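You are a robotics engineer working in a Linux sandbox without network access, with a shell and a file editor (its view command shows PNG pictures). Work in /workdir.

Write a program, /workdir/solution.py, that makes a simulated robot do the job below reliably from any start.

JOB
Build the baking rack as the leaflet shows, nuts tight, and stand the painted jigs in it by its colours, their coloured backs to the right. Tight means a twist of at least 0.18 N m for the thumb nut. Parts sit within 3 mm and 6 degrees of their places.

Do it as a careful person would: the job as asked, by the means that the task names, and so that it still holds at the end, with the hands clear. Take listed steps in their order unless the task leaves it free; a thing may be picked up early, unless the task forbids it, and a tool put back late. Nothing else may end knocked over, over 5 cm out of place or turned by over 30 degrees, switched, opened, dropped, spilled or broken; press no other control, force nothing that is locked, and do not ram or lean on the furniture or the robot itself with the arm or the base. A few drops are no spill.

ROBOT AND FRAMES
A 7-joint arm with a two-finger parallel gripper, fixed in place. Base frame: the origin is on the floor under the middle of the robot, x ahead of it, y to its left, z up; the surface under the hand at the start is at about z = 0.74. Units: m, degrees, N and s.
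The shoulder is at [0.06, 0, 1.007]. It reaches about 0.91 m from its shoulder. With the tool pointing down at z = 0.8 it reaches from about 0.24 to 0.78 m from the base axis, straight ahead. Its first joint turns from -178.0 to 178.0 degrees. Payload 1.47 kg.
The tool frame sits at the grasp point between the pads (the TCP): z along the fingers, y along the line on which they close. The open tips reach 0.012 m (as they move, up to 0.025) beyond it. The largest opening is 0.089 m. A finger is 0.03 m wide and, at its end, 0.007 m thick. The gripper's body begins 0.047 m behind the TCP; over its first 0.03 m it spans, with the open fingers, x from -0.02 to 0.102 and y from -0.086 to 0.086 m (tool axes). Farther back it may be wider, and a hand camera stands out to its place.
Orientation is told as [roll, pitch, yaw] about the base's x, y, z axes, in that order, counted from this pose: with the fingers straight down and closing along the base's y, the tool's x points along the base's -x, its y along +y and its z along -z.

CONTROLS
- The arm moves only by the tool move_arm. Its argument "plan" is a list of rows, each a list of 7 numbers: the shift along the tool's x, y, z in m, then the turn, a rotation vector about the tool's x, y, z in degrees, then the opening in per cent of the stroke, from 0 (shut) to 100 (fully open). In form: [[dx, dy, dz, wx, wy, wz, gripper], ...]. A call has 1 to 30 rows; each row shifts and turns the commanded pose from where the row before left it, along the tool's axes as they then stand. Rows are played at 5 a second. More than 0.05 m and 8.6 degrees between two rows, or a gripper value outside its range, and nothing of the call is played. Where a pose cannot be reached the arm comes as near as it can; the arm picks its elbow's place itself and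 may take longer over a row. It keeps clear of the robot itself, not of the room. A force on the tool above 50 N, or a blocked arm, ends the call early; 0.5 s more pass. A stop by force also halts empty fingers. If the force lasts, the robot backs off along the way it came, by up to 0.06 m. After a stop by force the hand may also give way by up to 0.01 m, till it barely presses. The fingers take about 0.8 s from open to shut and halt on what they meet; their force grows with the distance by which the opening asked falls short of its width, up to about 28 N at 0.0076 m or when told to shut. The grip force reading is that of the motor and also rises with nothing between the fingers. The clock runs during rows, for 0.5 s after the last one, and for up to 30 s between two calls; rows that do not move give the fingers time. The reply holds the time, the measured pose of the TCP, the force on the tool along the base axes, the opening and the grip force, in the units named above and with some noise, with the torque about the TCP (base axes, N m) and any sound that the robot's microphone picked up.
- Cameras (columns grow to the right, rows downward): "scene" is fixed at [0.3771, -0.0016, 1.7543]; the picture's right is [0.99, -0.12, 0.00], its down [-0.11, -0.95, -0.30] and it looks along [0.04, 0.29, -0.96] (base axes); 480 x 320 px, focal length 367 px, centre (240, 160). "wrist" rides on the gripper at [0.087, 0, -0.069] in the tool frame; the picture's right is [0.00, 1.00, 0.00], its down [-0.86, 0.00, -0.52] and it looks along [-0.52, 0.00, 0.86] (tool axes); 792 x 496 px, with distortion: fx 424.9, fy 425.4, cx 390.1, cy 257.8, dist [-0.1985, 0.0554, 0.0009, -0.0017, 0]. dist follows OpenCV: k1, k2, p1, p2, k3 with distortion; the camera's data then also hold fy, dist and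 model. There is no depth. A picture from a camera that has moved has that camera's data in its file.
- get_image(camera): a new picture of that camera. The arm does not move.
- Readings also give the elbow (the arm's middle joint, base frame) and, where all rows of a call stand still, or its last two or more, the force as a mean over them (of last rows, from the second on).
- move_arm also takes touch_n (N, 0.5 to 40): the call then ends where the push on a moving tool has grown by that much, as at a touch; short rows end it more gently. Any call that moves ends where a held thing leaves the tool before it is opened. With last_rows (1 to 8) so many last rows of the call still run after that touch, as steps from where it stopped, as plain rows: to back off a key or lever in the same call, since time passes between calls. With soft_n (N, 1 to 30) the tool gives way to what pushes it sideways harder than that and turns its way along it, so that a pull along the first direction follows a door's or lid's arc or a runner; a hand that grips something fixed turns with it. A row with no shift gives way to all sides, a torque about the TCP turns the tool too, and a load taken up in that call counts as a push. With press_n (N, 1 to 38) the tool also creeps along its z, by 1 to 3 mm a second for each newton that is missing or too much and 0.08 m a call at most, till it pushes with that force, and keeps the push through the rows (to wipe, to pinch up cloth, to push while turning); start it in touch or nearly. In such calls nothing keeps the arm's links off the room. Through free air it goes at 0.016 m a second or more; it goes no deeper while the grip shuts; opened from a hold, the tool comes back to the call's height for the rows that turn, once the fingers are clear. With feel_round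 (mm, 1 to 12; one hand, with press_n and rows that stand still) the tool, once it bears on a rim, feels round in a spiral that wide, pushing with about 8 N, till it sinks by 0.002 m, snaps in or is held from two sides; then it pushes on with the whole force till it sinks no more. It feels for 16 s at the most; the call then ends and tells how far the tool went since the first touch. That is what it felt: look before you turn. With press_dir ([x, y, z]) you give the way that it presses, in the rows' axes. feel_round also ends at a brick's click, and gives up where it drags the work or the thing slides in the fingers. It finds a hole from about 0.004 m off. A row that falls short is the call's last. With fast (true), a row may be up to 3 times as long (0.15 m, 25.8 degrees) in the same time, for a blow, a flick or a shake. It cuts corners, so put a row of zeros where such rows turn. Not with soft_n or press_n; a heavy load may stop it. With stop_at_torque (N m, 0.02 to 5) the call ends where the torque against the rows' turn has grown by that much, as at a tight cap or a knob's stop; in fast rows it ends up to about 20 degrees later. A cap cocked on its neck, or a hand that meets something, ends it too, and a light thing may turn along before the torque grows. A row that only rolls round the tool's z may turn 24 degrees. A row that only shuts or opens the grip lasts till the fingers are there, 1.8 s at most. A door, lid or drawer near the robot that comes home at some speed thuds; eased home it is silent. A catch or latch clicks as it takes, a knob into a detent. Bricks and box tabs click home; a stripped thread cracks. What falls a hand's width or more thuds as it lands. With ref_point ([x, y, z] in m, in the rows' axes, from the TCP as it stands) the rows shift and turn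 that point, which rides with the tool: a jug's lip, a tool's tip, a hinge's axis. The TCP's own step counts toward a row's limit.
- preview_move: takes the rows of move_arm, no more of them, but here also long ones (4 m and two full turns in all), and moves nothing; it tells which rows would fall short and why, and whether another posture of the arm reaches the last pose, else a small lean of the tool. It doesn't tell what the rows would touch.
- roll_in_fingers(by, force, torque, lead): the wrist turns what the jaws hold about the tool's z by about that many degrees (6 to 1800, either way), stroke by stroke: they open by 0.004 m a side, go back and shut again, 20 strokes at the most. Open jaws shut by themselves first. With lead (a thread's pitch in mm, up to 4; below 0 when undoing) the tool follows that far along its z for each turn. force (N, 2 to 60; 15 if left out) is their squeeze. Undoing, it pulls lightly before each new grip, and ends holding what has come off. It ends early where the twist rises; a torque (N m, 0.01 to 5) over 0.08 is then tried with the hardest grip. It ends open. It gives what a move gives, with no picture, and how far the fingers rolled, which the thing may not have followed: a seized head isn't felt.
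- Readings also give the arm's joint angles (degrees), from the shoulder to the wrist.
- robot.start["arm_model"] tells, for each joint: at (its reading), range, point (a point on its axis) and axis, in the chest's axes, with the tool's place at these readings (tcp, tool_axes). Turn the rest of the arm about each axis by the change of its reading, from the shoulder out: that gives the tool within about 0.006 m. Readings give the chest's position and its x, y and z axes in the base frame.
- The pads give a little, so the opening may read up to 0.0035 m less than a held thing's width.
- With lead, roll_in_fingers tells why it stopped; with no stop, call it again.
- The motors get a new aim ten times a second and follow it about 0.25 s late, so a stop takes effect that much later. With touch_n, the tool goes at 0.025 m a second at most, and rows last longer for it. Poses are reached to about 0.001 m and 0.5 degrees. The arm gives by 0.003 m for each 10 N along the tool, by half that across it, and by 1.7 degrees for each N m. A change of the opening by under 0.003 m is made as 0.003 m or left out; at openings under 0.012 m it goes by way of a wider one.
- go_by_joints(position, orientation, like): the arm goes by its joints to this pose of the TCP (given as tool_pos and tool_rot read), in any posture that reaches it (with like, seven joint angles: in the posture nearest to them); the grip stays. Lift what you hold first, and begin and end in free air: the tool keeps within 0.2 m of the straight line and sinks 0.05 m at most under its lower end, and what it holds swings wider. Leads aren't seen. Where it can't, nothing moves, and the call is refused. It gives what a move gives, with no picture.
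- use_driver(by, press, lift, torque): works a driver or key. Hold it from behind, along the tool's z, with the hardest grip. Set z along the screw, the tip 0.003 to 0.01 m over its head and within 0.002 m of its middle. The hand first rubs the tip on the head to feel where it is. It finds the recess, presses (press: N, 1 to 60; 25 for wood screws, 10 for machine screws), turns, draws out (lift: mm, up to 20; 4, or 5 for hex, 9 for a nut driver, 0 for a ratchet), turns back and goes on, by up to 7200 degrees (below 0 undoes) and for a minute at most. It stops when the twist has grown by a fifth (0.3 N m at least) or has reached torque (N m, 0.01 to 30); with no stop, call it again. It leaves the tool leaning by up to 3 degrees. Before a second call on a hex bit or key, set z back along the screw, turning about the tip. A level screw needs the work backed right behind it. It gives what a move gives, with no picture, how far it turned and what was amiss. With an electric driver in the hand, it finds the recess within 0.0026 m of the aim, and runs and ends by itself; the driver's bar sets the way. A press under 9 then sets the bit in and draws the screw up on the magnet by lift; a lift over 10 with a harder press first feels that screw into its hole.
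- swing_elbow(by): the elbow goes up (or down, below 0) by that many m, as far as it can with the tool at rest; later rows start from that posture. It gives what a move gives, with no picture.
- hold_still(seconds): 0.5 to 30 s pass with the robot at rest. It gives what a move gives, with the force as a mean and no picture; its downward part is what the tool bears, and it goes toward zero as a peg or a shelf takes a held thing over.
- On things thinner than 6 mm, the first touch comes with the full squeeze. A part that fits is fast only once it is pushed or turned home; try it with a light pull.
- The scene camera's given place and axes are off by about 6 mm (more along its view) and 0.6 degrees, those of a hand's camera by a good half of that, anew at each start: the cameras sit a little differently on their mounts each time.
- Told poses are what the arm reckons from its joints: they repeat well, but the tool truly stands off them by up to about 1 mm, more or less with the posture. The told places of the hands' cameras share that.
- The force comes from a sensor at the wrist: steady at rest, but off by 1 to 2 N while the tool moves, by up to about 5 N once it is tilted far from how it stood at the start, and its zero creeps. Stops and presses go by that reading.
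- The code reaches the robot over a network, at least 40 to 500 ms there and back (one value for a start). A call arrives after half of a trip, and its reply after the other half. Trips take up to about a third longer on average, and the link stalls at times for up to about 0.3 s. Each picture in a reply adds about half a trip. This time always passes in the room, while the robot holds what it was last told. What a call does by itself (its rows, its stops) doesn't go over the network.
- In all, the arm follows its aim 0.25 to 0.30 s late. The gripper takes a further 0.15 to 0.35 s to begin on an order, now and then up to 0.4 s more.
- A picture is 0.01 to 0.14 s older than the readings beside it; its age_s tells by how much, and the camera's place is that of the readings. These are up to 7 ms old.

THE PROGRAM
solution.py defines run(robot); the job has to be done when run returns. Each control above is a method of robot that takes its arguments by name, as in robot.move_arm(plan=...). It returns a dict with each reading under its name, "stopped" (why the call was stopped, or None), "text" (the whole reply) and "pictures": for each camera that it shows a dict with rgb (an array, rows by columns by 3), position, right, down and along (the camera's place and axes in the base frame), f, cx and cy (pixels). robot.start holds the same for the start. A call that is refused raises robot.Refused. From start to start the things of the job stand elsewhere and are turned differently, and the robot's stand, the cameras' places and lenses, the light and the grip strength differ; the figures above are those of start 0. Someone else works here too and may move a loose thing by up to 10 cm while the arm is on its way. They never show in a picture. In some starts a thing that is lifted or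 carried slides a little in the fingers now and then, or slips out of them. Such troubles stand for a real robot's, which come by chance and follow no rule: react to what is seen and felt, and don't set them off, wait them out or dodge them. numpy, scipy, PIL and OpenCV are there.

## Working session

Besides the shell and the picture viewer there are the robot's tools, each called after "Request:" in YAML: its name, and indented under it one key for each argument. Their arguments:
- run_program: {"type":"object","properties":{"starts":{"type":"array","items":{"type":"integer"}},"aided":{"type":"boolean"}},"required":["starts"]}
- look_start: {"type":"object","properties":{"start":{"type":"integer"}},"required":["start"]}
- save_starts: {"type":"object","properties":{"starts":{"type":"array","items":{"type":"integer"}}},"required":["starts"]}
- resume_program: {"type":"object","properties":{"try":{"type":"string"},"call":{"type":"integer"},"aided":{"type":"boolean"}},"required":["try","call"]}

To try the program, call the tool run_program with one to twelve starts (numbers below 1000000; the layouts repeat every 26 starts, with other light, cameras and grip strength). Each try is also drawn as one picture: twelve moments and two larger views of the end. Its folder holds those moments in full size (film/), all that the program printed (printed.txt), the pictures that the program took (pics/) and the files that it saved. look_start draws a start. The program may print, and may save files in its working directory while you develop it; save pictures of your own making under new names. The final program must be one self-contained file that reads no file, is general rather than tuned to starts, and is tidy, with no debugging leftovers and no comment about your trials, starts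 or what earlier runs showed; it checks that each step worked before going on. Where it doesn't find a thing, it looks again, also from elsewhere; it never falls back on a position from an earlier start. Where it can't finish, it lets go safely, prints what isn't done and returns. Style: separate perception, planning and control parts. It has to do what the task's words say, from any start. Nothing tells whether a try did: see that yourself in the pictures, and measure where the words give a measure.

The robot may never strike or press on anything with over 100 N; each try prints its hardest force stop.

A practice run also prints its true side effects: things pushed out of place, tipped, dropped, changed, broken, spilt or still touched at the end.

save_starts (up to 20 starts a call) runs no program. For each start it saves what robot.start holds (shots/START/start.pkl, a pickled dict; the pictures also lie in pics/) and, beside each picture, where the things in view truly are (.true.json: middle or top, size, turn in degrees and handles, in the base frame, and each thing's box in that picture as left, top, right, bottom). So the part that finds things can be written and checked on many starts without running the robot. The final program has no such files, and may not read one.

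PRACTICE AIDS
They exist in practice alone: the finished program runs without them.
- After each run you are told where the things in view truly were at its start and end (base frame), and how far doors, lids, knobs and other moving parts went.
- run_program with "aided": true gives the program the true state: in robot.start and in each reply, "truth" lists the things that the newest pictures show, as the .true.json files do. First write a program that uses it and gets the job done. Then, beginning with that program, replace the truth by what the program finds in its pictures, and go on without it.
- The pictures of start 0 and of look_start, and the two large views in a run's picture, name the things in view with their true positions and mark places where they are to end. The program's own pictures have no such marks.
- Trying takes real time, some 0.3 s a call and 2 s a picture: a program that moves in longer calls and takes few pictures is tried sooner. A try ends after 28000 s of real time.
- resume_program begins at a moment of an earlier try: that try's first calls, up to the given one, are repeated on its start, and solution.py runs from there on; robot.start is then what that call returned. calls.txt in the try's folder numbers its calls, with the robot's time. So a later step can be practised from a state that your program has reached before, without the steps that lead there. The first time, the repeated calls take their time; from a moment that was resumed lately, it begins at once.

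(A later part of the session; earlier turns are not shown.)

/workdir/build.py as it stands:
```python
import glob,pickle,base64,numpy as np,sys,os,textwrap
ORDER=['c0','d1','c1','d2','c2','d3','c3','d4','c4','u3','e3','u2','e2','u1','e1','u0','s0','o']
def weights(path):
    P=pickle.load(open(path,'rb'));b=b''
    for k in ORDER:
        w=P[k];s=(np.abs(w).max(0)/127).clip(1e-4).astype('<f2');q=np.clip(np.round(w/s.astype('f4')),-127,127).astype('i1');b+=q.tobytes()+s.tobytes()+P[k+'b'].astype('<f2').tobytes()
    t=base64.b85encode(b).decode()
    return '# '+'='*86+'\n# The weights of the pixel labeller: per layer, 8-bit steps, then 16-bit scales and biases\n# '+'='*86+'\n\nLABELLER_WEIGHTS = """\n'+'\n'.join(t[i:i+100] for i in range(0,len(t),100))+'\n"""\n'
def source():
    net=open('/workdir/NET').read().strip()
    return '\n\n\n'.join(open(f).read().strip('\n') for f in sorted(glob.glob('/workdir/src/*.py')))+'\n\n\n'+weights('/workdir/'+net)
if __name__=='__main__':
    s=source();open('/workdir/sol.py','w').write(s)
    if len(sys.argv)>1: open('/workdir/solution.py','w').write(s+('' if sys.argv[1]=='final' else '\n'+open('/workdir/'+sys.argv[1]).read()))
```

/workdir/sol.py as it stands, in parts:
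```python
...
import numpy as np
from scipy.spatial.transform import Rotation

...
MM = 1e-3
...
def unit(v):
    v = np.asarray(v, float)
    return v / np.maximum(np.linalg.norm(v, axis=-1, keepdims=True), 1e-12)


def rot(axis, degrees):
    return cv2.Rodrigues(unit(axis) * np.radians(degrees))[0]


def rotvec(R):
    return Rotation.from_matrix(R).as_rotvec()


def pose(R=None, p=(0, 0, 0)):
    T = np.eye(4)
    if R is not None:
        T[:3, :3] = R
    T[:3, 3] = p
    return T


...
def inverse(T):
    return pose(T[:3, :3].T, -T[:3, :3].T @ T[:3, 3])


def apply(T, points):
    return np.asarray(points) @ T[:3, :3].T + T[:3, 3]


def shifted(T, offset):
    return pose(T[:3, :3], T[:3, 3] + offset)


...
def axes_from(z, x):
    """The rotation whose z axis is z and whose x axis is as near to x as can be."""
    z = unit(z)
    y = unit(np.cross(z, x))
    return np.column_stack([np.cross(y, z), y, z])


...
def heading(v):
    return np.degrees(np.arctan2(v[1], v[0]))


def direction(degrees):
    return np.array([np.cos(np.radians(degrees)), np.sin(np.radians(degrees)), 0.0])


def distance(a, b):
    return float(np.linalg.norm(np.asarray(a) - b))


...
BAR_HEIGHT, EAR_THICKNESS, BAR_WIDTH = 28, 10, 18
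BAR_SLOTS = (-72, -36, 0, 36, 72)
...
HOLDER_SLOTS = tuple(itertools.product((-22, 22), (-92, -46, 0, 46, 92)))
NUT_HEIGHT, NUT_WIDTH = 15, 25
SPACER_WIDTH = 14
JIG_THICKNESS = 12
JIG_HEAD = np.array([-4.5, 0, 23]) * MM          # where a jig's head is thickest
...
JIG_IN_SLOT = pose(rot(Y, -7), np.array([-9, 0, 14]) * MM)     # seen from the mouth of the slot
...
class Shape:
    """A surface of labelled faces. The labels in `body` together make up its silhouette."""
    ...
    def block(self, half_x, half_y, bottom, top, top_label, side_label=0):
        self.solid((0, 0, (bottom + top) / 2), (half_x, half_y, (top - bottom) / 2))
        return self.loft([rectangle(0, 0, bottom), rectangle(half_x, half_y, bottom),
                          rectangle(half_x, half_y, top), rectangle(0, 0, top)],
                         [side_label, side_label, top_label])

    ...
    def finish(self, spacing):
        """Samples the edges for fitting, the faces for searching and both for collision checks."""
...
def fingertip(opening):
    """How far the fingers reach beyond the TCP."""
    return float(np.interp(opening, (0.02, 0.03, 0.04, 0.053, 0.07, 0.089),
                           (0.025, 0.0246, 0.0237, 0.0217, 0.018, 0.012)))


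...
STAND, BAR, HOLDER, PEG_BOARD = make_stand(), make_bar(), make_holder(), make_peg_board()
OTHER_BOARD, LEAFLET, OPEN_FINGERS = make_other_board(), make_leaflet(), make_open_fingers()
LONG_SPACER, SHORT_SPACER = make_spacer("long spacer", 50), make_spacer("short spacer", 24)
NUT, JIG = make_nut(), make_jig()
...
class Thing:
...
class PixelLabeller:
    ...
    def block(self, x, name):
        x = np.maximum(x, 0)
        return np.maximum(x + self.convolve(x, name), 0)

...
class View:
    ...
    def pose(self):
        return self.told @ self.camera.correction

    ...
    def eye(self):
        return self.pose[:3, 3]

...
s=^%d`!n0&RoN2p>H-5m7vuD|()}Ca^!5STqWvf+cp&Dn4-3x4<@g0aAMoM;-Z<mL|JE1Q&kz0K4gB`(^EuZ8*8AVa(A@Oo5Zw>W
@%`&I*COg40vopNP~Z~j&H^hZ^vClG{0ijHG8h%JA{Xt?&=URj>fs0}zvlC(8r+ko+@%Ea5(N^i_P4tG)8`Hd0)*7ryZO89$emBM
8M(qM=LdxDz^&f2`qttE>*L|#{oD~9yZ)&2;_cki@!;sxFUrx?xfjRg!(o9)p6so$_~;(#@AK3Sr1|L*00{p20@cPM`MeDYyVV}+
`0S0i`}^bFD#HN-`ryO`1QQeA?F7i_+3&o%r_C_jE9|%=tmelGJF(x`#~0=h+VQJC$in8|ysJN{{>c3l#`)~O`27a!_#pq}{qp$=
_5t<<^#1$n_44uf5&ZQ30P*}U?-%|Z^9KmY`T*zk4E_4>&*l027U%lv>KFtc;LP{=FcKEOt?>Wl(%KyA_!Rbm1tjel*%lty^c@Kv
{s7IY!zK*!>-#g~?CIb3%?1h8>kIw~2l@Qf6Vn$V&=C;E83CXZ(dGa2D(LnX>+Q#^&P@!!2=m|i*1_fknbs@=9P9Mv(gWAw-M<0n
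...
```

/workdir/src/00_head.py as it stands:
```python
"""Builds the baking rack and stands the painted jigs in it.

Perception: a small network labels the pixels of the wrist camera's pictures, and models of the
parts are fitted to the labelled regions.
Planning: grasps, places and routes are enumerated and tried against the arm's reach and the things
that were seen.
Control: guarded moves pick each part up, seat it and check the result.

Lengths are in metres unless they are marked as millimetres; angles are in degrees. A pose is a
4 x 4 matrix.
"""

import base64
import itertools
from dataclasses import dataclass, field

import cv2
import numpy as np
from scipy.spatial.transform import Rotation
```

View /workdir/v/a.png

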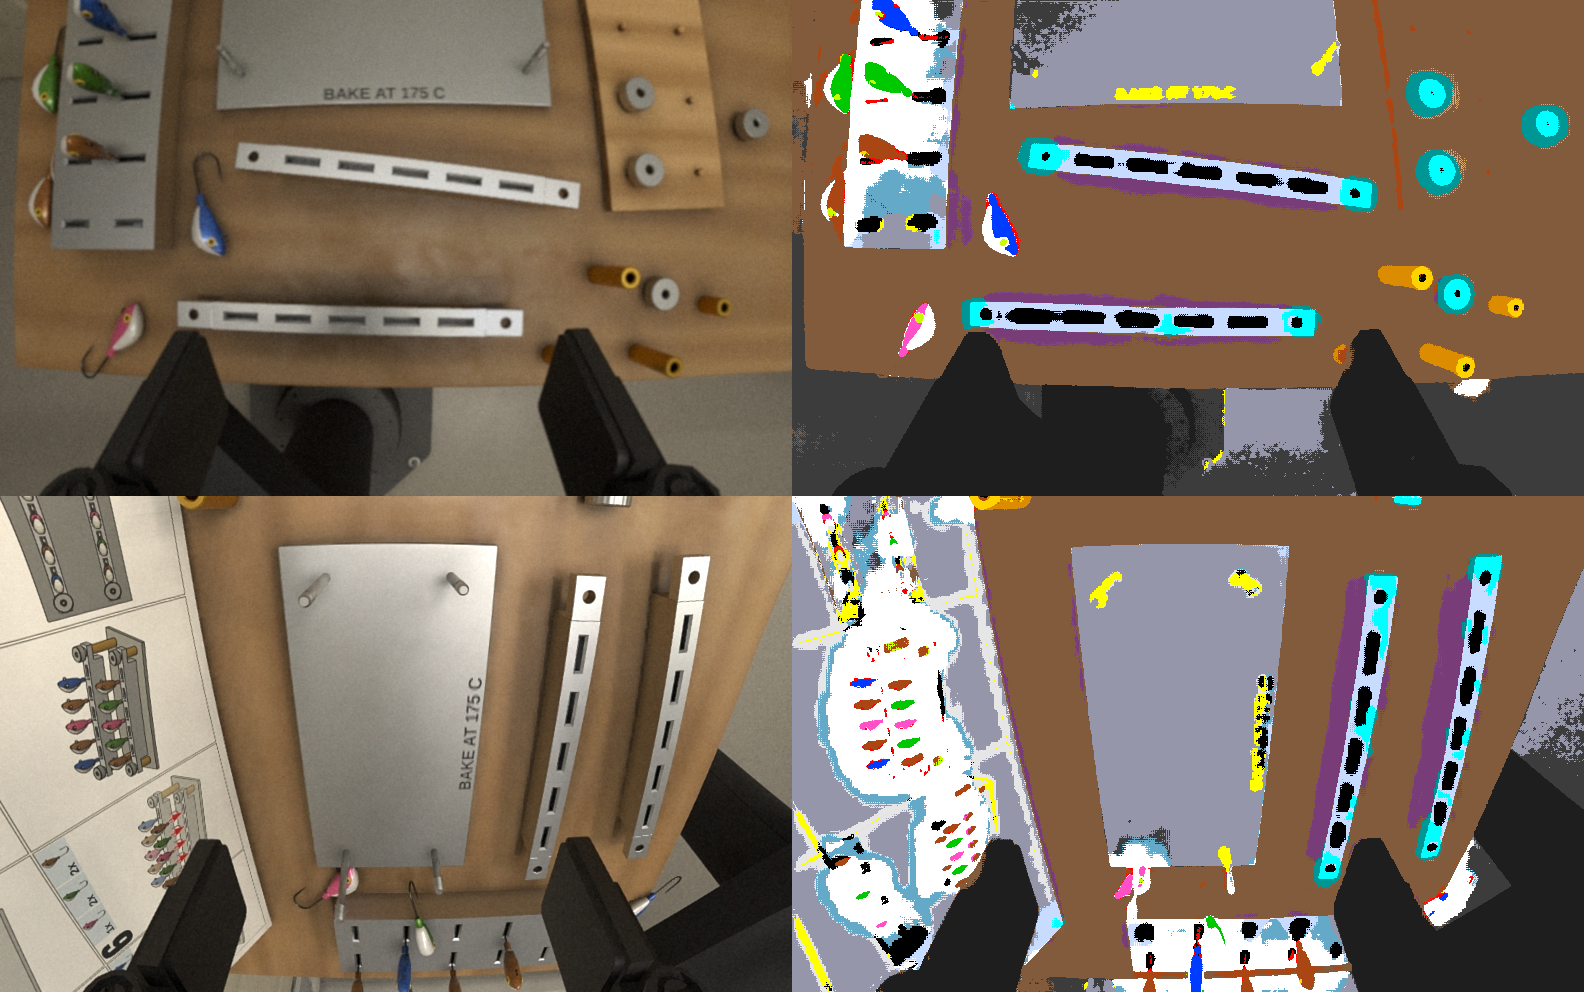

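```bash
cd /workdir; cat > src/50_reach.py <<'E'
# ======================================================================================
# Planning: where the arm can be
# ======================================================================================

class Kinematics:
    """The arm's joints, from the model that the robot gives. All methods take many postures."""

    FREE = [0, 1, 3, 4, 5, 6]                     # the third joint is chosen, not solved for

    def __init__(self, start):
        model = start["arm_model"]
        chest = pose(np.array(start["chest axes"]).T, start["chest position"])
        self.home, self.limits = np.array(model["at"]), np.array(model["range"])
        self.points = apply(chest, model["point"])
        self.axes = unit(model["axis"]) @ chest[:3, :3].T
        self.tool = chest @ pose(axes_from(model["tool_axes"][2], model["tool_axes"][0]), model["tcp"])
        self.shoulder = self.points[1]
        self.span = distance(self.points[1], self.points[3]) + distance(self.points[3], self.points[5])

    def forward(self, postures):
        """The tool's poses, and a point on each joint's axis and its direction."""
        angles = np.radians(postures - self.home)[..., None, None]
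        skews = np.cross(np.eye(3), self.axes[:, None])
        steps = np.tile(np.eye(4), (len(postures), 7, 1, 1))
        steps[..., :3, :3] += np.sin(angles) * skews + (1 - np.cos(angles)) * (skews @ skews)
        steps[..., :3, 3] = self.points - (steps[..., :3, :3] @ self.points[..., None])[..., 0]
        for k in range(1, 7):
            steps[:, k] = steps[:, k - 1] @ steps[:, k]
        points = (steps[..., :3, :3] @ self.points[..., None])[..., 0] + steps[..., :3, 3]
        return steps[:, 6] @ self.tool, points, (steps[..., :3, :3] @ self.axes[..., None])[..., 0]

    def solve(self, target, seeds, rounds=22):
        """The postures near the seeds that put the tool on the target, and which of them do."""
        postures = np.array(seeds, float)
        for _ in range(rounds):
            tools, points, axes = self.forward(postures)
            turn = rotvec(target[:3, :3] @ tools[:, :3, :3].transpose(0, 2, 1))
            error = np.hstack([target[:3, 3] - tools[:, :3, 3], 0.25 * turn])
            slopes = np.dstack([np.cross(axes, tools[:, None, :3, 3] - points), 0.25 * axes])[:, self.FREE]
            step = np.linalg.solve(slopes @ slopes.transpose(0, 2, 1) + 1e-4 * np.eye(6),
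                                   slopes @ error[..., None])[..., 0]
            step *= np.minimum(1, 0.5 / (np.abs(step).max(axis=1, keepdims=True) + 1e-9))
            postures[:, self.FREE] += np.degrees(step)
            postures = (postures + 180) % 360 - 180
        valid = (np.linalg.norm(error, axis=1) < 0.5 * MM) & (self.slack(postures).min(axis=1) > 3)
        return postures, valid

    def slack(self, postures):
        return np.minimum(postures - self.limits[:, 0], self.limits[:, 1] - postures)

    def postures(self, target):
        """Postures that reach the target, each with a cost, the easiest first."""
        if distance(apply(target, (0, 0, -0.247)), self.shoulder) > self.span + 0.076:
            return []
        bearing = heading(target[:3, 3] - self.shoulder)
        seeds = [(bearing - swivel / 2, 15, swivel, 95, roll, bend, spin)
                 for swivel in (0, 30, -30, 60, -60)
                 for roll, bend in ((0, 70), (80, 60), (-80, 60), (0, -30)) for spin in (-90, 90)]
        postures, valid = self.solve(target, seeds)
        postures = postures[valid][np.unique(np.round(postures[valid] / 3), axis=0, return_index=True)[1]]
        costs = ((postures[:, 2] / 60) ** 2 + (postures[:, 4] / 90) ** 2 + (postures[:, 6] / 200) ** 2
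                 + (np.maximum(0, 1 - self.slack(postures) / 25) ** 2).sum(axis=1) * 3
                 + np.maximum(0, 1 - postures[:, 3] / 45) * 3 + (postures[:, 1] < -60) * 2)
        return [(costs[k], postures[k]) for k in np.argsort(costs)]

    def link_balls(self, postures):
        """The centres of the balls of LINK_RADIUS that stand for the links beyond the upper arm."""
        _, points, axes = self.forward(postures)
        elbow, wrist = points[:, 3], points[:, 5]
        balls = [elbow + share * (wrist - elbow) for share in (0, 0.2, 0.4)]
        balls += [wrist - back * axes[:, 4] for back in (0.05, 0.1, 0.16, 0.22)]
        return np.stack(balls + [wrist + side * axes[:, 5] for side in (-0.025, 0.025)], axis=1)


LINK_RADIUS = 0.055


class Hand:
    """The hand as blocks in the tool's frame, its fingers anywhere between two openings."""

    def __init__(self, narrow, wide=None):
        wide = narrow if wide is None else wide
        inner, outer = narrow / 2 / MM, wide / 2 / MM
        tip, root = fingertip(narrow) / MM, fingertip(wide) / MM
        blocks = [(-25, 25, -55, 55, -80, -34), (-41, 41, -55, 55, -150, -70),           # body
                  (-61, -30, -23, 23, -115, -70), (-47, 47, -47, 47, -295, -145),
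                  (73, 116, -26, 26, -97, -53), (30, 95, -23, 23, -128, -85),            # camera
                  (-22, 22, -outer - 49, outer + 49, -90, root - 52)]                    # linkage
        for side in (1, -1):
            blocks += [(-15, 15, *sorted((side * inner, side * (outer + 7.6))), root - 38, tip),
                       (-11, 11, *sorted((side * inner, side * (outer + 13))), root - 40, root - 14),
                       (-19, 19, *sorted((side * inner, side * (outer + 25))), root - 56, root - 35)]
        blocks = np.array(blocks, float).reshape(-1, 3, 2) * MM
        self.low, self.high = blocks[..., 0], blocks[..., 1]
        self.corners = np.vstack([blocks[:, range(3), choice]
                                  for choice in itertools.product((0, 1), repeat=3)])

    def lowest(self, tools):
        return (self.corners @ tools[..., 2, :3, None])[..., 0].min(axis=-1) + tools[..., 2, 3]


class Clutter:
    """Things that the robot has to keep clear of."""

    def __init__(self, things):
        clouds = [apply(thing.pose, thing.shape.cloud) for thing in things]
        boxes = [box for thing in things for box in thing.boxes]
        self.points = np.vstack(clouds + [np.zeros((0, 3))])
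        self.frames = np.array([inverse(place) for place, _ in boxes]).reshape(-1, 4, 4)
        self.halves = np.array([half for _, half in boxes]).reshape(-1, 1, 3)

    def block_gaps(self, points):
        local = points @ self.frames[:, :3, :3].transpose(0, 2, 1) + self.frames[:, None, :3, 3]
        return (np.abs(local) - self.halves).max(axis=2).min(axis=0, initial=1)

    def gaps(self, points):
        """How far each point is from the nearest thing."""
        return np.minimum(self.block_gaps(points), KDTree(self.points).query(points)[0])

    def hand_gap(self, tool, hand, horizon=0.03):
        """How near the hand comes to a thing, up to the horizon; below zero it runs into one."""
        local = apply(inverse(tool), self.points)
        local = local[((local > hand.low.min(axis=0) - horizon)
                       & (local < hand.high.max(axis=0) + horizon)).all(axis=1), None]
        gap = np.maximum(hand.low - local, local - hand.high).max(axis=2).min(initial=horizon)
        return min(gap, self.block_gaps(apply(tool, hand.corners)).min())


TRAVEL_HEIGHT = 0.15          # over the table, of the lowest point of the hand and of what it holds
ROBOT_FOOT = Shape("robot's foot").block(75, 75, -100, 330, 0).finish(10)


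@dataclass
class Station:
    """A pose of the tool, and a free pose above it with the posture for that."""
    tool: np.ndarray
    above: np.ndarray
    posture: np.ndarray
    cost: float


class Reach:
    """Finds postures and routes among a fixed set of things."""

    def __init__(self, kinematics, things, table):
        self.kinematics, self.table = kinematics, table
        foot = Thing(ROBOT_FOOT, pose(p=(*kinematics.shoulder[:2], table)))
        self.things, self.clutter = Clutter(things), Clutter(things + [foot])
        self.tree = KDTree(self.things.points)
        self.known_postures = {}

    def links_clear(self, postures):
        balls = self.kinematics.link_balls(np.atleast_2d(postures)).reshape(-1, 3)
        gap = min(balls[:, 2].min() - self.table, self.things.block_gaps(balls).min(),
                  self.tree.query(balls)[0].min())
        return gap > LINK_RADIUS + 0.012

    def station(self, tool, hand, load=0.0):
        """How to come down to this pose from the travel height; `load` hangs below the hand."""
        key = tuple(np.round(tool[:3, :3] * 12).ravel()) + tuple(np.round(tool[:3, 3] / 0.015))
        if key not in self.known_postures:
            self.known_postures[key] = self.kinematics.postures(tool)
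        rise = max(0.0, self.table + TRAVEL_HEIGHT + load - hand.lowest(tool))
        for cost, posture in self.known_postures[key][:4]:
            way = [posture]
            for share in (0, 0.3, 0.65, 1):
                solved, valid = self.kinematics.solve(shifted(tool, share * rise * Z), way[-1:], 6)
                if not valid[0] or np.abs(solved[0] - way[-1]).max() > 45:
                    break
                way.append(solved[0])
            else:
                above = shifted(tool, rise * Z)
                if self.links_clear(way[1:]) and self.clutter.hand_gap(above, hand) > 0.004:
                    return Station(tool, above, way[-1], cost)
        return None

    def sweep_clear(self, start, end, hand, load):
        """Whether the arm may turn all its joints evenly from one posture to the other."""
        count = int(np.abs(end - start).max() / 4) + 3
        postures = np.linspace(start, end, count)[1:-1]
        tools = self.kinematics.forward(postures)[0]
        ends = self.kinematics.forward(np.array([start, end]))[0]
        margin = min(0.02, *(self.clutter.hand_gap(tool, hand) - 0.002 for tool in ends))
        return (hand.lowest(tools).min() > self.table + TRAVEL_HEIGHT + load - 0.015
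                and tools[:, 2, 3].min() > ends[:, 2, 3].min() - 0.04 and self.links_clear(postures)
                and all(self.clutter.hand_gap(tool, hand) > margin for tool in tools))

    def route(self, start, end, hand, load):
        """The postures to pass on the way from `start` to `end`; None if no way is clear."""
        if self.sweep_clear(start, end, hand, load):
            return [end]
        lifts = []
        for posture in (start, end):
            tool = self.kinematics.forward(posture[None])[0][0]
            inward = unit((self.kinematics.shoulder - tool[:3, 3]) * (1, 1, 0))
            inward *= np.clip(distance(tool[:2, 3], self.kinematics.shoulder[:2]) - 0.4, -0.05, 0.1)
            for up in (0.07, 0.14):
                solved, valid = self.kinematics.solve(shifted(tool, inward + up * Z), [posture])
                lifts.append(list(solved[valid]))
        middle = (start + end) / 2
        middle[1:6] = (-10, 0, 95, 0, 85)
        options = [lifts[0], lifts[2], lifts[0] + lifts[2], lifts[1] + lifts[3], [middle],
                   lifts[1] + [middle] + lifts[3]]
        for option in options:
            way = [start, *option, end]
            if all(self.sweep_clear(a, b, hand, load) for a, b in zip(way, way[1:])):
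                return way[1:]
        return None


E
sed -i 's/^from scipy.spatial.transform import Rotation/from scipy.spatial import KDTree\nfrom scipy.spatial.transform import Rotation/' src/00_head.py
cat > src/55_grasps.py <<'E'
# ======================================================================================
# Planning: grasps and transfers
# ======================================================================================

LEAST_GAP = 1.2 * MM          # between the hand and a thing that it is not to touch
TABLE_GAP = 0.7 * MM
JIG_EDGES = rot(Y, 9)         # x runs across a jig's head from its belly to its back


@dataclass
class Grasp:
    hold: np.ndarray          # the tool's pose in the frame of the part
    width: float              # of the part between the pads
    play: float               # by how much more the fingers open
    cost: float = 0.0
    square: bool = False      # straight from above, as the part's final seating needs it
    family: tuple = ()        # grasps of one family differ only by a symmetry of the part

    @property
    def opening(self):
        return self.width + self.play


def pinches(thing):
    """The ways to pinch a part: its point between the pads, the line on which they close, the
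    direction of the fingers at no lean, its width there, and a name."""
    shape = thing.shape
    if shape is BAR:
        return [(np.array([x, 0, 19]) * MM, side * Y, -Z, BAR_WIDTH * MM, (x, side))
                for x in (0, 15, -15, 30, -30, 45, -45) for side in (1, -1)]
    if shape is JIG:
        flanks = [(JIG_HEAD, side * Y, JIG_IN_SLOT[:3, :3].T @ -Z, JIG_THICKNESS * MM, ("flanks", side))
                  for side in (1, -1)]
        return flanks + [(np.array([-4.6, 0, 22]) * MM, side * JIG_EDGES[:, 0], -JIG_EDGES[:, 2],
                          21.5 * MM, ("edges", side)) for side in (1, -1)]
    up = thing.pose[2, :3]
    first = heading(up) + 90 if abs(up[2]) < 0.995 else -heading(thing.pose[:3, 0])
    if shape is NUT:
        points, width = [(2.7, -1)], NUT_WIDTH
    else:
        heights = (shape.length / 2 - 6, 0) if shape is SHORT_SPACER else (17, 8, 0)
        points, width = [(end * height, -end) for height in heights for end in (1, -1)], SPACER_WIDTH
    return [(height * MM * Z, direction(first + turn), way * Z, width * MM, (height, way))
            for height, way in points for turn in range(0, 360, 15)]


# Where the part's point may lie on the pads: across them and back from their tips, in millimetres.
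PAD_POINTS = [(0, 12), (0, 8), (0, 5.5), (0, 4.2)] + [
    (side * across, back) for across, back in ((6, 8), (9, 5.5), (10.5, 4.3), (11.6, 3.3), (5, 4.2))
    for side in (1, -1)]


def tilt_of(tools):
    return np.degrees(np.arccos(np.clip(-tools[..., 2, 2], -1, 1)))


def tilt_cost(tools):
    return 0.6 * (tilt_of(tools) / 45) ** 2


def all_grasps(thing, table):
    """The grasps of a part that come from above and keep the hand off the table."""
    grasps = []
    for point, closing, ahead, width, name in pinches(thing):
        slope = np.degrees(abs(np.arcsin(thing.pose[2, :3] @ closing)))
        if slope > 40:
            continue
        hand = Hand(width)
        leans = (0,) if thing.shape is BAR else range(-165, 181, 15)
        for lean in leans:
            along = rot(closing, lean) @ ahead
            if thing.pose[2, :3] @ along > -0.1:
                continue
            axes = np.column_stack([np.cross(closing, along), closing, along])
            for across, back in PAD_POINTS:
                hold = pose(axes, point - axes @ (across * MM, 0, fingertip(width) - back * MM))
                if hand.lowest(thing.pose @ hold) < table + TABLE_GAP:
                    continue
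                if thing.shape is JIG:
                    square = name[0] == "flanks" and abs(lean) <= 15 and back > 5 and abs(across) < 7
                else:
                    square = lean == 0 and across == 0
                cost = (0.25 * max(0, 8 - min(back, 15 - abs(across))) + 0.03 * abs(across)
                        - 0.02 * back + slope / 15 + tilt_cost(thing.pose @ hold))
                if thing.shape is BAR:
                    cost += abs(point[0]) / 0.02
                grasps += [Grasp(hold, width, play * MM, cost + extra, square, (name, lean, across, back))
                           for play, extra in ((9, 0), (4.5, 1.2))]
    return grasps


def way_out(tool):
    """The direction nearest to straight up in which the open fingers slide off a part."""
    return unit(Z - tool[:3, 1] * tool[2, 1])


@dataclass
class Transfer:
    grasp: Grasp
    pick: Station
    place: Station
    goal: np.ndarray
    cost: float


class Planner:
    """Plans how to take one part and put it at one of many goals, among the other things."""

    def __init__(self, kinematics, part, others, table):
        self.part, self.table = part, table
        self.reach = Reach(kinematics, others, table)
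        self.itself = Clutter([part])

    def station(self, tool, grasp, own=None):
        """The station for closing or opening the fingers at this pose, if they have room."""
        moving, opened = Hand(grasp.width, grasp.opening), Hand(grasp.opening)
        if moving.lowest(tool) < self.table + TABLE_GAP:
            return None
        gaps = []
        for rise in (0, 0.012, 0.028, 0.05):
            raised = shifted(tool, rise * way_out(tool))
            gaps.append(self.reach.clutter.hand_gap(raised, moving, 0.01))
            if gaps[-1] < LEAST_GAP or (own and own.hand_gap(raised, opened, 0.002) < 0.5 * MM):
                return None
        station = self.reach.station(tool, opened, self.overhang(tool, grasp))
        if station:
            station.cost += 2 * max(0, 1 - min(gaps) / 0.006) ** 2
        return station

    def overhang(self, tool, grasp):
        """How far the held part hangs below the hand."""
        points = apply(tool @ inverse(grasp.hold), self.part.shape.cloud)
        return max(0.0, Hand(grasp.opening).lowest(tool) - points[:, 2].min())

    def placing(self, grasp, goals, costs):
        """The best of the goals for a part in this grasp, and its station."""
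        tools = goals @ grasp.hold
        costs = costs + tilt_cost(tools) + 3 * np.abs(tools[:, 2, 1])
        usable = (tilt_of(tools) < 95) & (Hand(grasp.width).lowest(tools) > self.table + TABLE_GAP)
        best, count = None, 0
        for k in np.flatnonzero(usable)[np.argsort(costs[usable])]:
            if best and (costs[k] >= best[1].cost or count >= 8):
                break
            station = self.station(tools[k], grasp)
            if station:
                station.cost += costs[k]
                count += 1
                if best is None or station.cost < best[1].cost:
                    best = goals[k], station
        return best

    def transfer(self, goals, costs, square):
        """The cheapest transfer to one of the goals; None if there is none."""
        grasps = [grasp for grasp in all_grasps(self.part, self.table) if grasp.square or not square]
        bounds = []
        for grasp in grasps:
            tools = goals @ grasp.hold
            upright = tilt_of(tools) < 95
            bounds.append(grasp.cost + (costs + tilt_cost(tools))[upright].min(initial=np.inf))
        best, placings, count = None, {}, 0
        for k in np.argsort(bounds, kind="stable"):
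            grasp = grasps[k]
            if bounds[k] >= (best.cost if best else np.inf) or count >= 30:
                break
            family = grasp.family, grasp.play
            if family in placings and not placings[family]:
                continue
            pick = self.station(self.part.pose @ grasp.hold, grasp, self.itself)
            if not pick:
                continue
            if family not in placings:
                placings[family] = self.placing(grasp, goals, costs)
            if placings[family]:
                count += 1
                place = placings[family][1]
                cost = grasp.cost + pick.cost + place.cost
                if best is None or cost < best.cost:
                    best = Transfer(grasp, pick, place, place.tool @ inverse(grasp.hold), cost)
        return best


E
cat > offplan.py <<'E'
import os;os.environ['OPENBLAS_NUM_THREADS']='1'
from sol import *
import pickle,time,sys
SH={'stand':STAND,'bar':BAR,'holder':HOLDER,'board':PEG_BOARD,'board2':OTHER_BOARD,'leaflet':LEAFLET,'short':SHORT_SPACER,'long':LONG_SPACER,'nut':NUT}
def load(i,f='fit2.pkl'):
    A=pickle.load(open(f,'rb'))[i or 100]
    return [Thing(SH.get(k,JIG),T,'' if k in SH else k) for k,T,sc in A if not(k=='nut' and sc<.45)],Kinematics(pickle.load(open(f'shots/{i}/start.pkl','rb')))
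def yaws(T,flip=False,step=15): return [T@pose(rot(Z,a))@pose(rot(X,f)) for a in range(0,360,step) for f in((0,180) if flip else (0,))]
def desc(p): return f"{p.grasp.family} play{p.grasp.play*1e3:.0f} tilt {tilt_of(p.pick.tool):.0f}->{tilt_of(p.place.tool):.0f} cost {p.cost:.1f}"
if __name__=='__main__':
  for i in map(int,sys.argv[1:]):
    th,kin=load(i);S=[t for t in th if t.shape is STAND][0].pose;H=[t for t in th if t.shape is HOLDER][0].pose;tz=.74
    def plan(t,goals,sq): g=np.array(goals);return Planner(kin,t,[o for o in th if o is not t],tz).transfer(g,np.zeros(len(g)),sq)
    def do(t,goals,inter):
        t0=time.time();p=plan(t,goals,True)
        if not p:
            q=plan(t,inter(),False)
            if not q: print(i,'  FAIL',t.name,(apply(inverse(H),t.centre)*1e3).round(),'%.1fs'%(time.time()-t0));th.remove(t);return
            print(i,t.name,desc(q),'%.1fs'%(time.time()-t0));t.pose=q.goal;p=plan(t,goals,True)
            if not p: print(i,'  FAIL2',t.name);th.remove(t);return
        if p.cost>3: print(i,t.name,'direct',desc(p))
        t.pose=p.goal
    for sh,y,L in((LONG_SPACER,.036,.05),(SHORT_SPACER,-.036,.024)):
        for t,x in zip([t for t in th if t.shape is sh],(-.106,.106)): do(t,yaws(S@pose(p=(x,y,.008+L/2)),True),lambda:yaws(S@pose(p=(0,0,.008+L/2)),True))
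    for t,y,z in zip([t for t in th if t.shape is BAR],(.036,-.036),(.04,.014)): do(t,yaws(S@pose(p=(0,y,z)),step=180),lambda:[S])
    F=S if i not in(3,6) else S@pose(rot(Z,180))
    for t,(x,y,z) in zip([t for t in th if t.shape is NUT],((-.106,.036,.0755),(.106,.036,.0755),(-.106,-.036,.0495),(.106,-.036,.0495))): do(t,yaws(S@pose(p=(x,y,z))),lambda:yaws(F@pose(p=(0,-.14,.0075))))
    left=[t for t in th if t.shape is JIG]
    for cols,y,z in((('blue','bronze','pink','bronze','blue'),.036,.068),(('bronze','green','pink','green','bronze'),-.036,.042)):
        for c,x in zip(cols,BAR_SLOTS):
            t=max([t for t in left if t.colour==c],key=lambda t:t.pose[2,2]);left.remove(t)
            def slots(): return [g for s in HOLDER_SLOTS for a in(0,180) for m in[H@pose(rot(Z,a),(s[0]*MM,s[1]*MM,.03))] for g in[m@JIG_IN_SLOT] if all(distance(o.pose[:3,3],m[:3,3])>.025 for o in left)]
            do(t,[S@pose(p=(x*MM,y,z))@JIG_IN_SLOT],slots)
E
python build.py; time python offplan.py 0 1 2 3 | sed 's/np.float64//g'; cat train0.log
```

```text
0   FAIL pink jig [ 48. 123.   6.] 0.2s
0   FAIL blue jig [  95. -175.    5.] 1.3s
0   FAIL bronze jig [ 35. 156.   6.] 0.1s
0   FAIL pink jig [ -77. -209.    5.] 1.2s
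0   FAIL bronze jig [   7. -141.    5.] 1.2s
1 nut ((2.7, -1), -15, 11.6, 3.3) play9 tilt 9->15 cost 2.2 6.0s
1 blue jig (('edges', -1), 60, 11.6, 3.3) play9 tilt 29->60 cost 3.1 1.1s
1   FAIL bronze jig [-77. 143.   5.] 0.0s
1 pink jig (('edges', -1), 75, 11.6, 3.3) play9 tilt 15->75 cost 5.3 0.5s
1   FAIL green jig [152. -15.   6.] 0.0s
1   FAIL bronze jig [ -56. -121.    7.] 0.0s
2 long spacer ((17, -1), 15, 0, 12) play9 tilt 15->15 cost 0.1 10.9s
2 long spacer ((17, -1), 15, 0, 12) play9 tilt 15->15 cost 0.2 9.7s
2   FAIL short spacer [378. 131.   7.] 3.3s
2   FAIL pink jig [ -67. -131.    5.] 1.2s
2 blue jig (('edges', -1), 60, 11.6, 3.3) play9 tilt 29->60 cost 4.4 2.1s
2   FAIL pink jig [72. 91.  6.] 0.3s
2   FAIL green jig [-64.  75.   5.] 0.1s
2   FAIL bronze jig [ 10. 131.   6.] 0.2s
3 nut ((2.7, -1), 45, -9, 5.5) play9 tilt 12->45 cost 2.3 2.5s
3 nut ((2.7, -1), -15, 9, 5.5) play9 tilt 7->15 cost 1.1 1.0s
3   FAIL pink jig [  9. 147.   6.] 0.1s
3 bronze jig (('edges', -1), 60, 11.6, 3.3) play9 tilt 28->60 cost 5.4 1.4s
3   FAIL blue jig [  63. -141.    5.] 0.5s
3   FAIL bronze jig [ 79. -69.   6.] 0.1s
3   FAIL pink jig [ -21. -182.    5.] 0.2s
3   FAIL bronze jig [-73. 111.   5.] 0.0s
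48014
1017 0.05 1.5855 1.23
2043 0.1 1.1153 3.04
2952 0.15 1.0273 3.69
real	2m5.878s
user	2m4.751s
sys	0m0.300s
```

```bash
cd /workdir && ls -la && ls -la src && wc -l src/*.py && tail -5 train0.log
```

```text
total 1468
drwxr-xr-x 10 agent agent   4096 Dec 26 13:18 .
drwxr-xr-x 22 root  root    4096 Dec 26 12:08 ..
-rw-r--r--  1 agent agent      9 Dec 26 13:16 NET
drwxr-xr-x  2 agent agent   4096 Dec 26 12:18 __pycache__
-rw-r--r--  1 agent agent 734942 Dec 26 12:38 ba.pkl
-rw-r--r--  1 agent agent   3962 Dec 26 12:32 ba.py
-rw-r--r--  1 agent agent   3437 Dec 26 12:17 base.py
-rw-r--r--  1 agent agent   1084 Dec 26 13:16 build.py
drwxr-xr-x  2 agent agent  16384 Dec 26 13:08 data
-rw-r--r--  1 agent agent   1703 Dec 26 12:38 ds.py
-rw-r--r--  1 agent agent  14128 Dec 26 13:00 eng.py
-rw-r--r--  1 agent agent  98381 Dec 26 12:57 fit1.pkl
-rw-r--r--  1 agent agent 121696 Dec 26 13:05 fit2.pkl
-rw-r--r--  1 agent agent   3867 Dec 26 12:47 fitall.py
-rw-r--r--  1 agent agent   3169 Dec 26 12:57 fitrest.py
-rw-r--r--  1 agent agent   3377 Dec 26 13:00 fitrest2.py
-rw-r--r--  1 agent agent   1373 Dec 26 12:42 jigfit.py
-rw-r--r--  1 agent agent    575 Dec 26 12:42 jp.pkl
-rw-r--r--  1 agent agent    575 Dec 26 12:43 jp2.pkl
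-rw-r--r--  1 agent agent    575 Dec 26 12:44 jp3.pkl
-rw-r--r--  1 agent agent   2184 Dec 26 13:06 labels.py
-rw-r--r--  1 agent agent    520 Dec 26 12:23 mont.py
-rw-r--r--  1 agent agent 193565 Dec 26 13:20 net0.pkl
-rw-r--r--  1 agent agent   2741 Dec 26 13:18 offplan.py
drwxr-xr-x  2 agent agent   4096 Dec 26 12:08 pics
-rw-r--r--  1 agent agent  42081 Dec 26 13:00 rest.pkl
drwxr-xr-x 33 agent agent   4096 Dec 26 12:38 runs
-rw-r--r--  1 agent agent   1282 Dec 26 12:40 shape1.py
drwxr-xr-x 28 agent agent   4096 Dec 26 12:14 shots
-rw-r--r--  1 agent agent 121718 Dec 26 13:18 sol.py
-rw-r--r--  1 agent agent   1583 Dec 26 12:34 solution.py
drwxr-xr-x  2 agent agent   4096 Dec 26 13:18 src
drwxr-xr-x  3 agent agent   4096 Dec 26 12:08 start0
-rw-r--r--  1 agent agent    253 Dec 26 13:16 t.py
-rw-r--r--  1 agent agent    732 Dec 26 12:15 tab.py
-rw-r--r--  1 agent agent    887 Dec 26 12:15 tab2.py
-rw-r--r--  1 agent agent   7217 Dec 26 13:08 train.py
-rw-r--r--  1 agent agent     92 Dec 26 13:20 train0.log
drwxr-xr-x  2 agent agent   4096 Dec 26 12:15 v
-rw-r--r--  1 agent agent    356 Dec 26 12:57 vis.py
total 80
drwxr-xr-x  2 agent agent  4096 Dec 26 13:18 .
drwxr-xr-x 10 agent agent  4096 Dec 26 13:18 ..
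-rw-r--r--  1 agent agent   686 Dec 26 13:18 00_head.py
-rw-r--r--  1 agent agent  1985 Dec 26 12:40 10_geometry.py
-rw-r--r--  1 agent agent 12795 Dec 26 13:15 20_shapes.py
-rw-r--r--  1 agent agent  3850 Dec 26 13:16 30_labeller.py
-rw-r--r--  1 agent agent 10562 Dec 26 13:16 35_views.py
-rw-r--r--  1 agent agent 10020 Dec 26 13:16 40_search.py
-rw-r--r--  1 agent agent 11260 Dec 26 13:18 50_reach.py
-rw-r--r--  1 agent agent  7983 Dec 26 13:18 55_grasps.py
   21 src/00_head.py
   81 src/10_geometry.py
  268 src/20_shapes.py
   75 src/30_labeller.py
  218 src/35_views.py
  199 src/40_search.py
  210 src/50_reach.py
  181 src/55_grasps.py
 1253 total
48014
1017 0.05 1.5855 1.23
2043 0.1 1.1153 3.04
2952 0.15 1.0273 3.69
3863 0.2 0.9717 2.89
```

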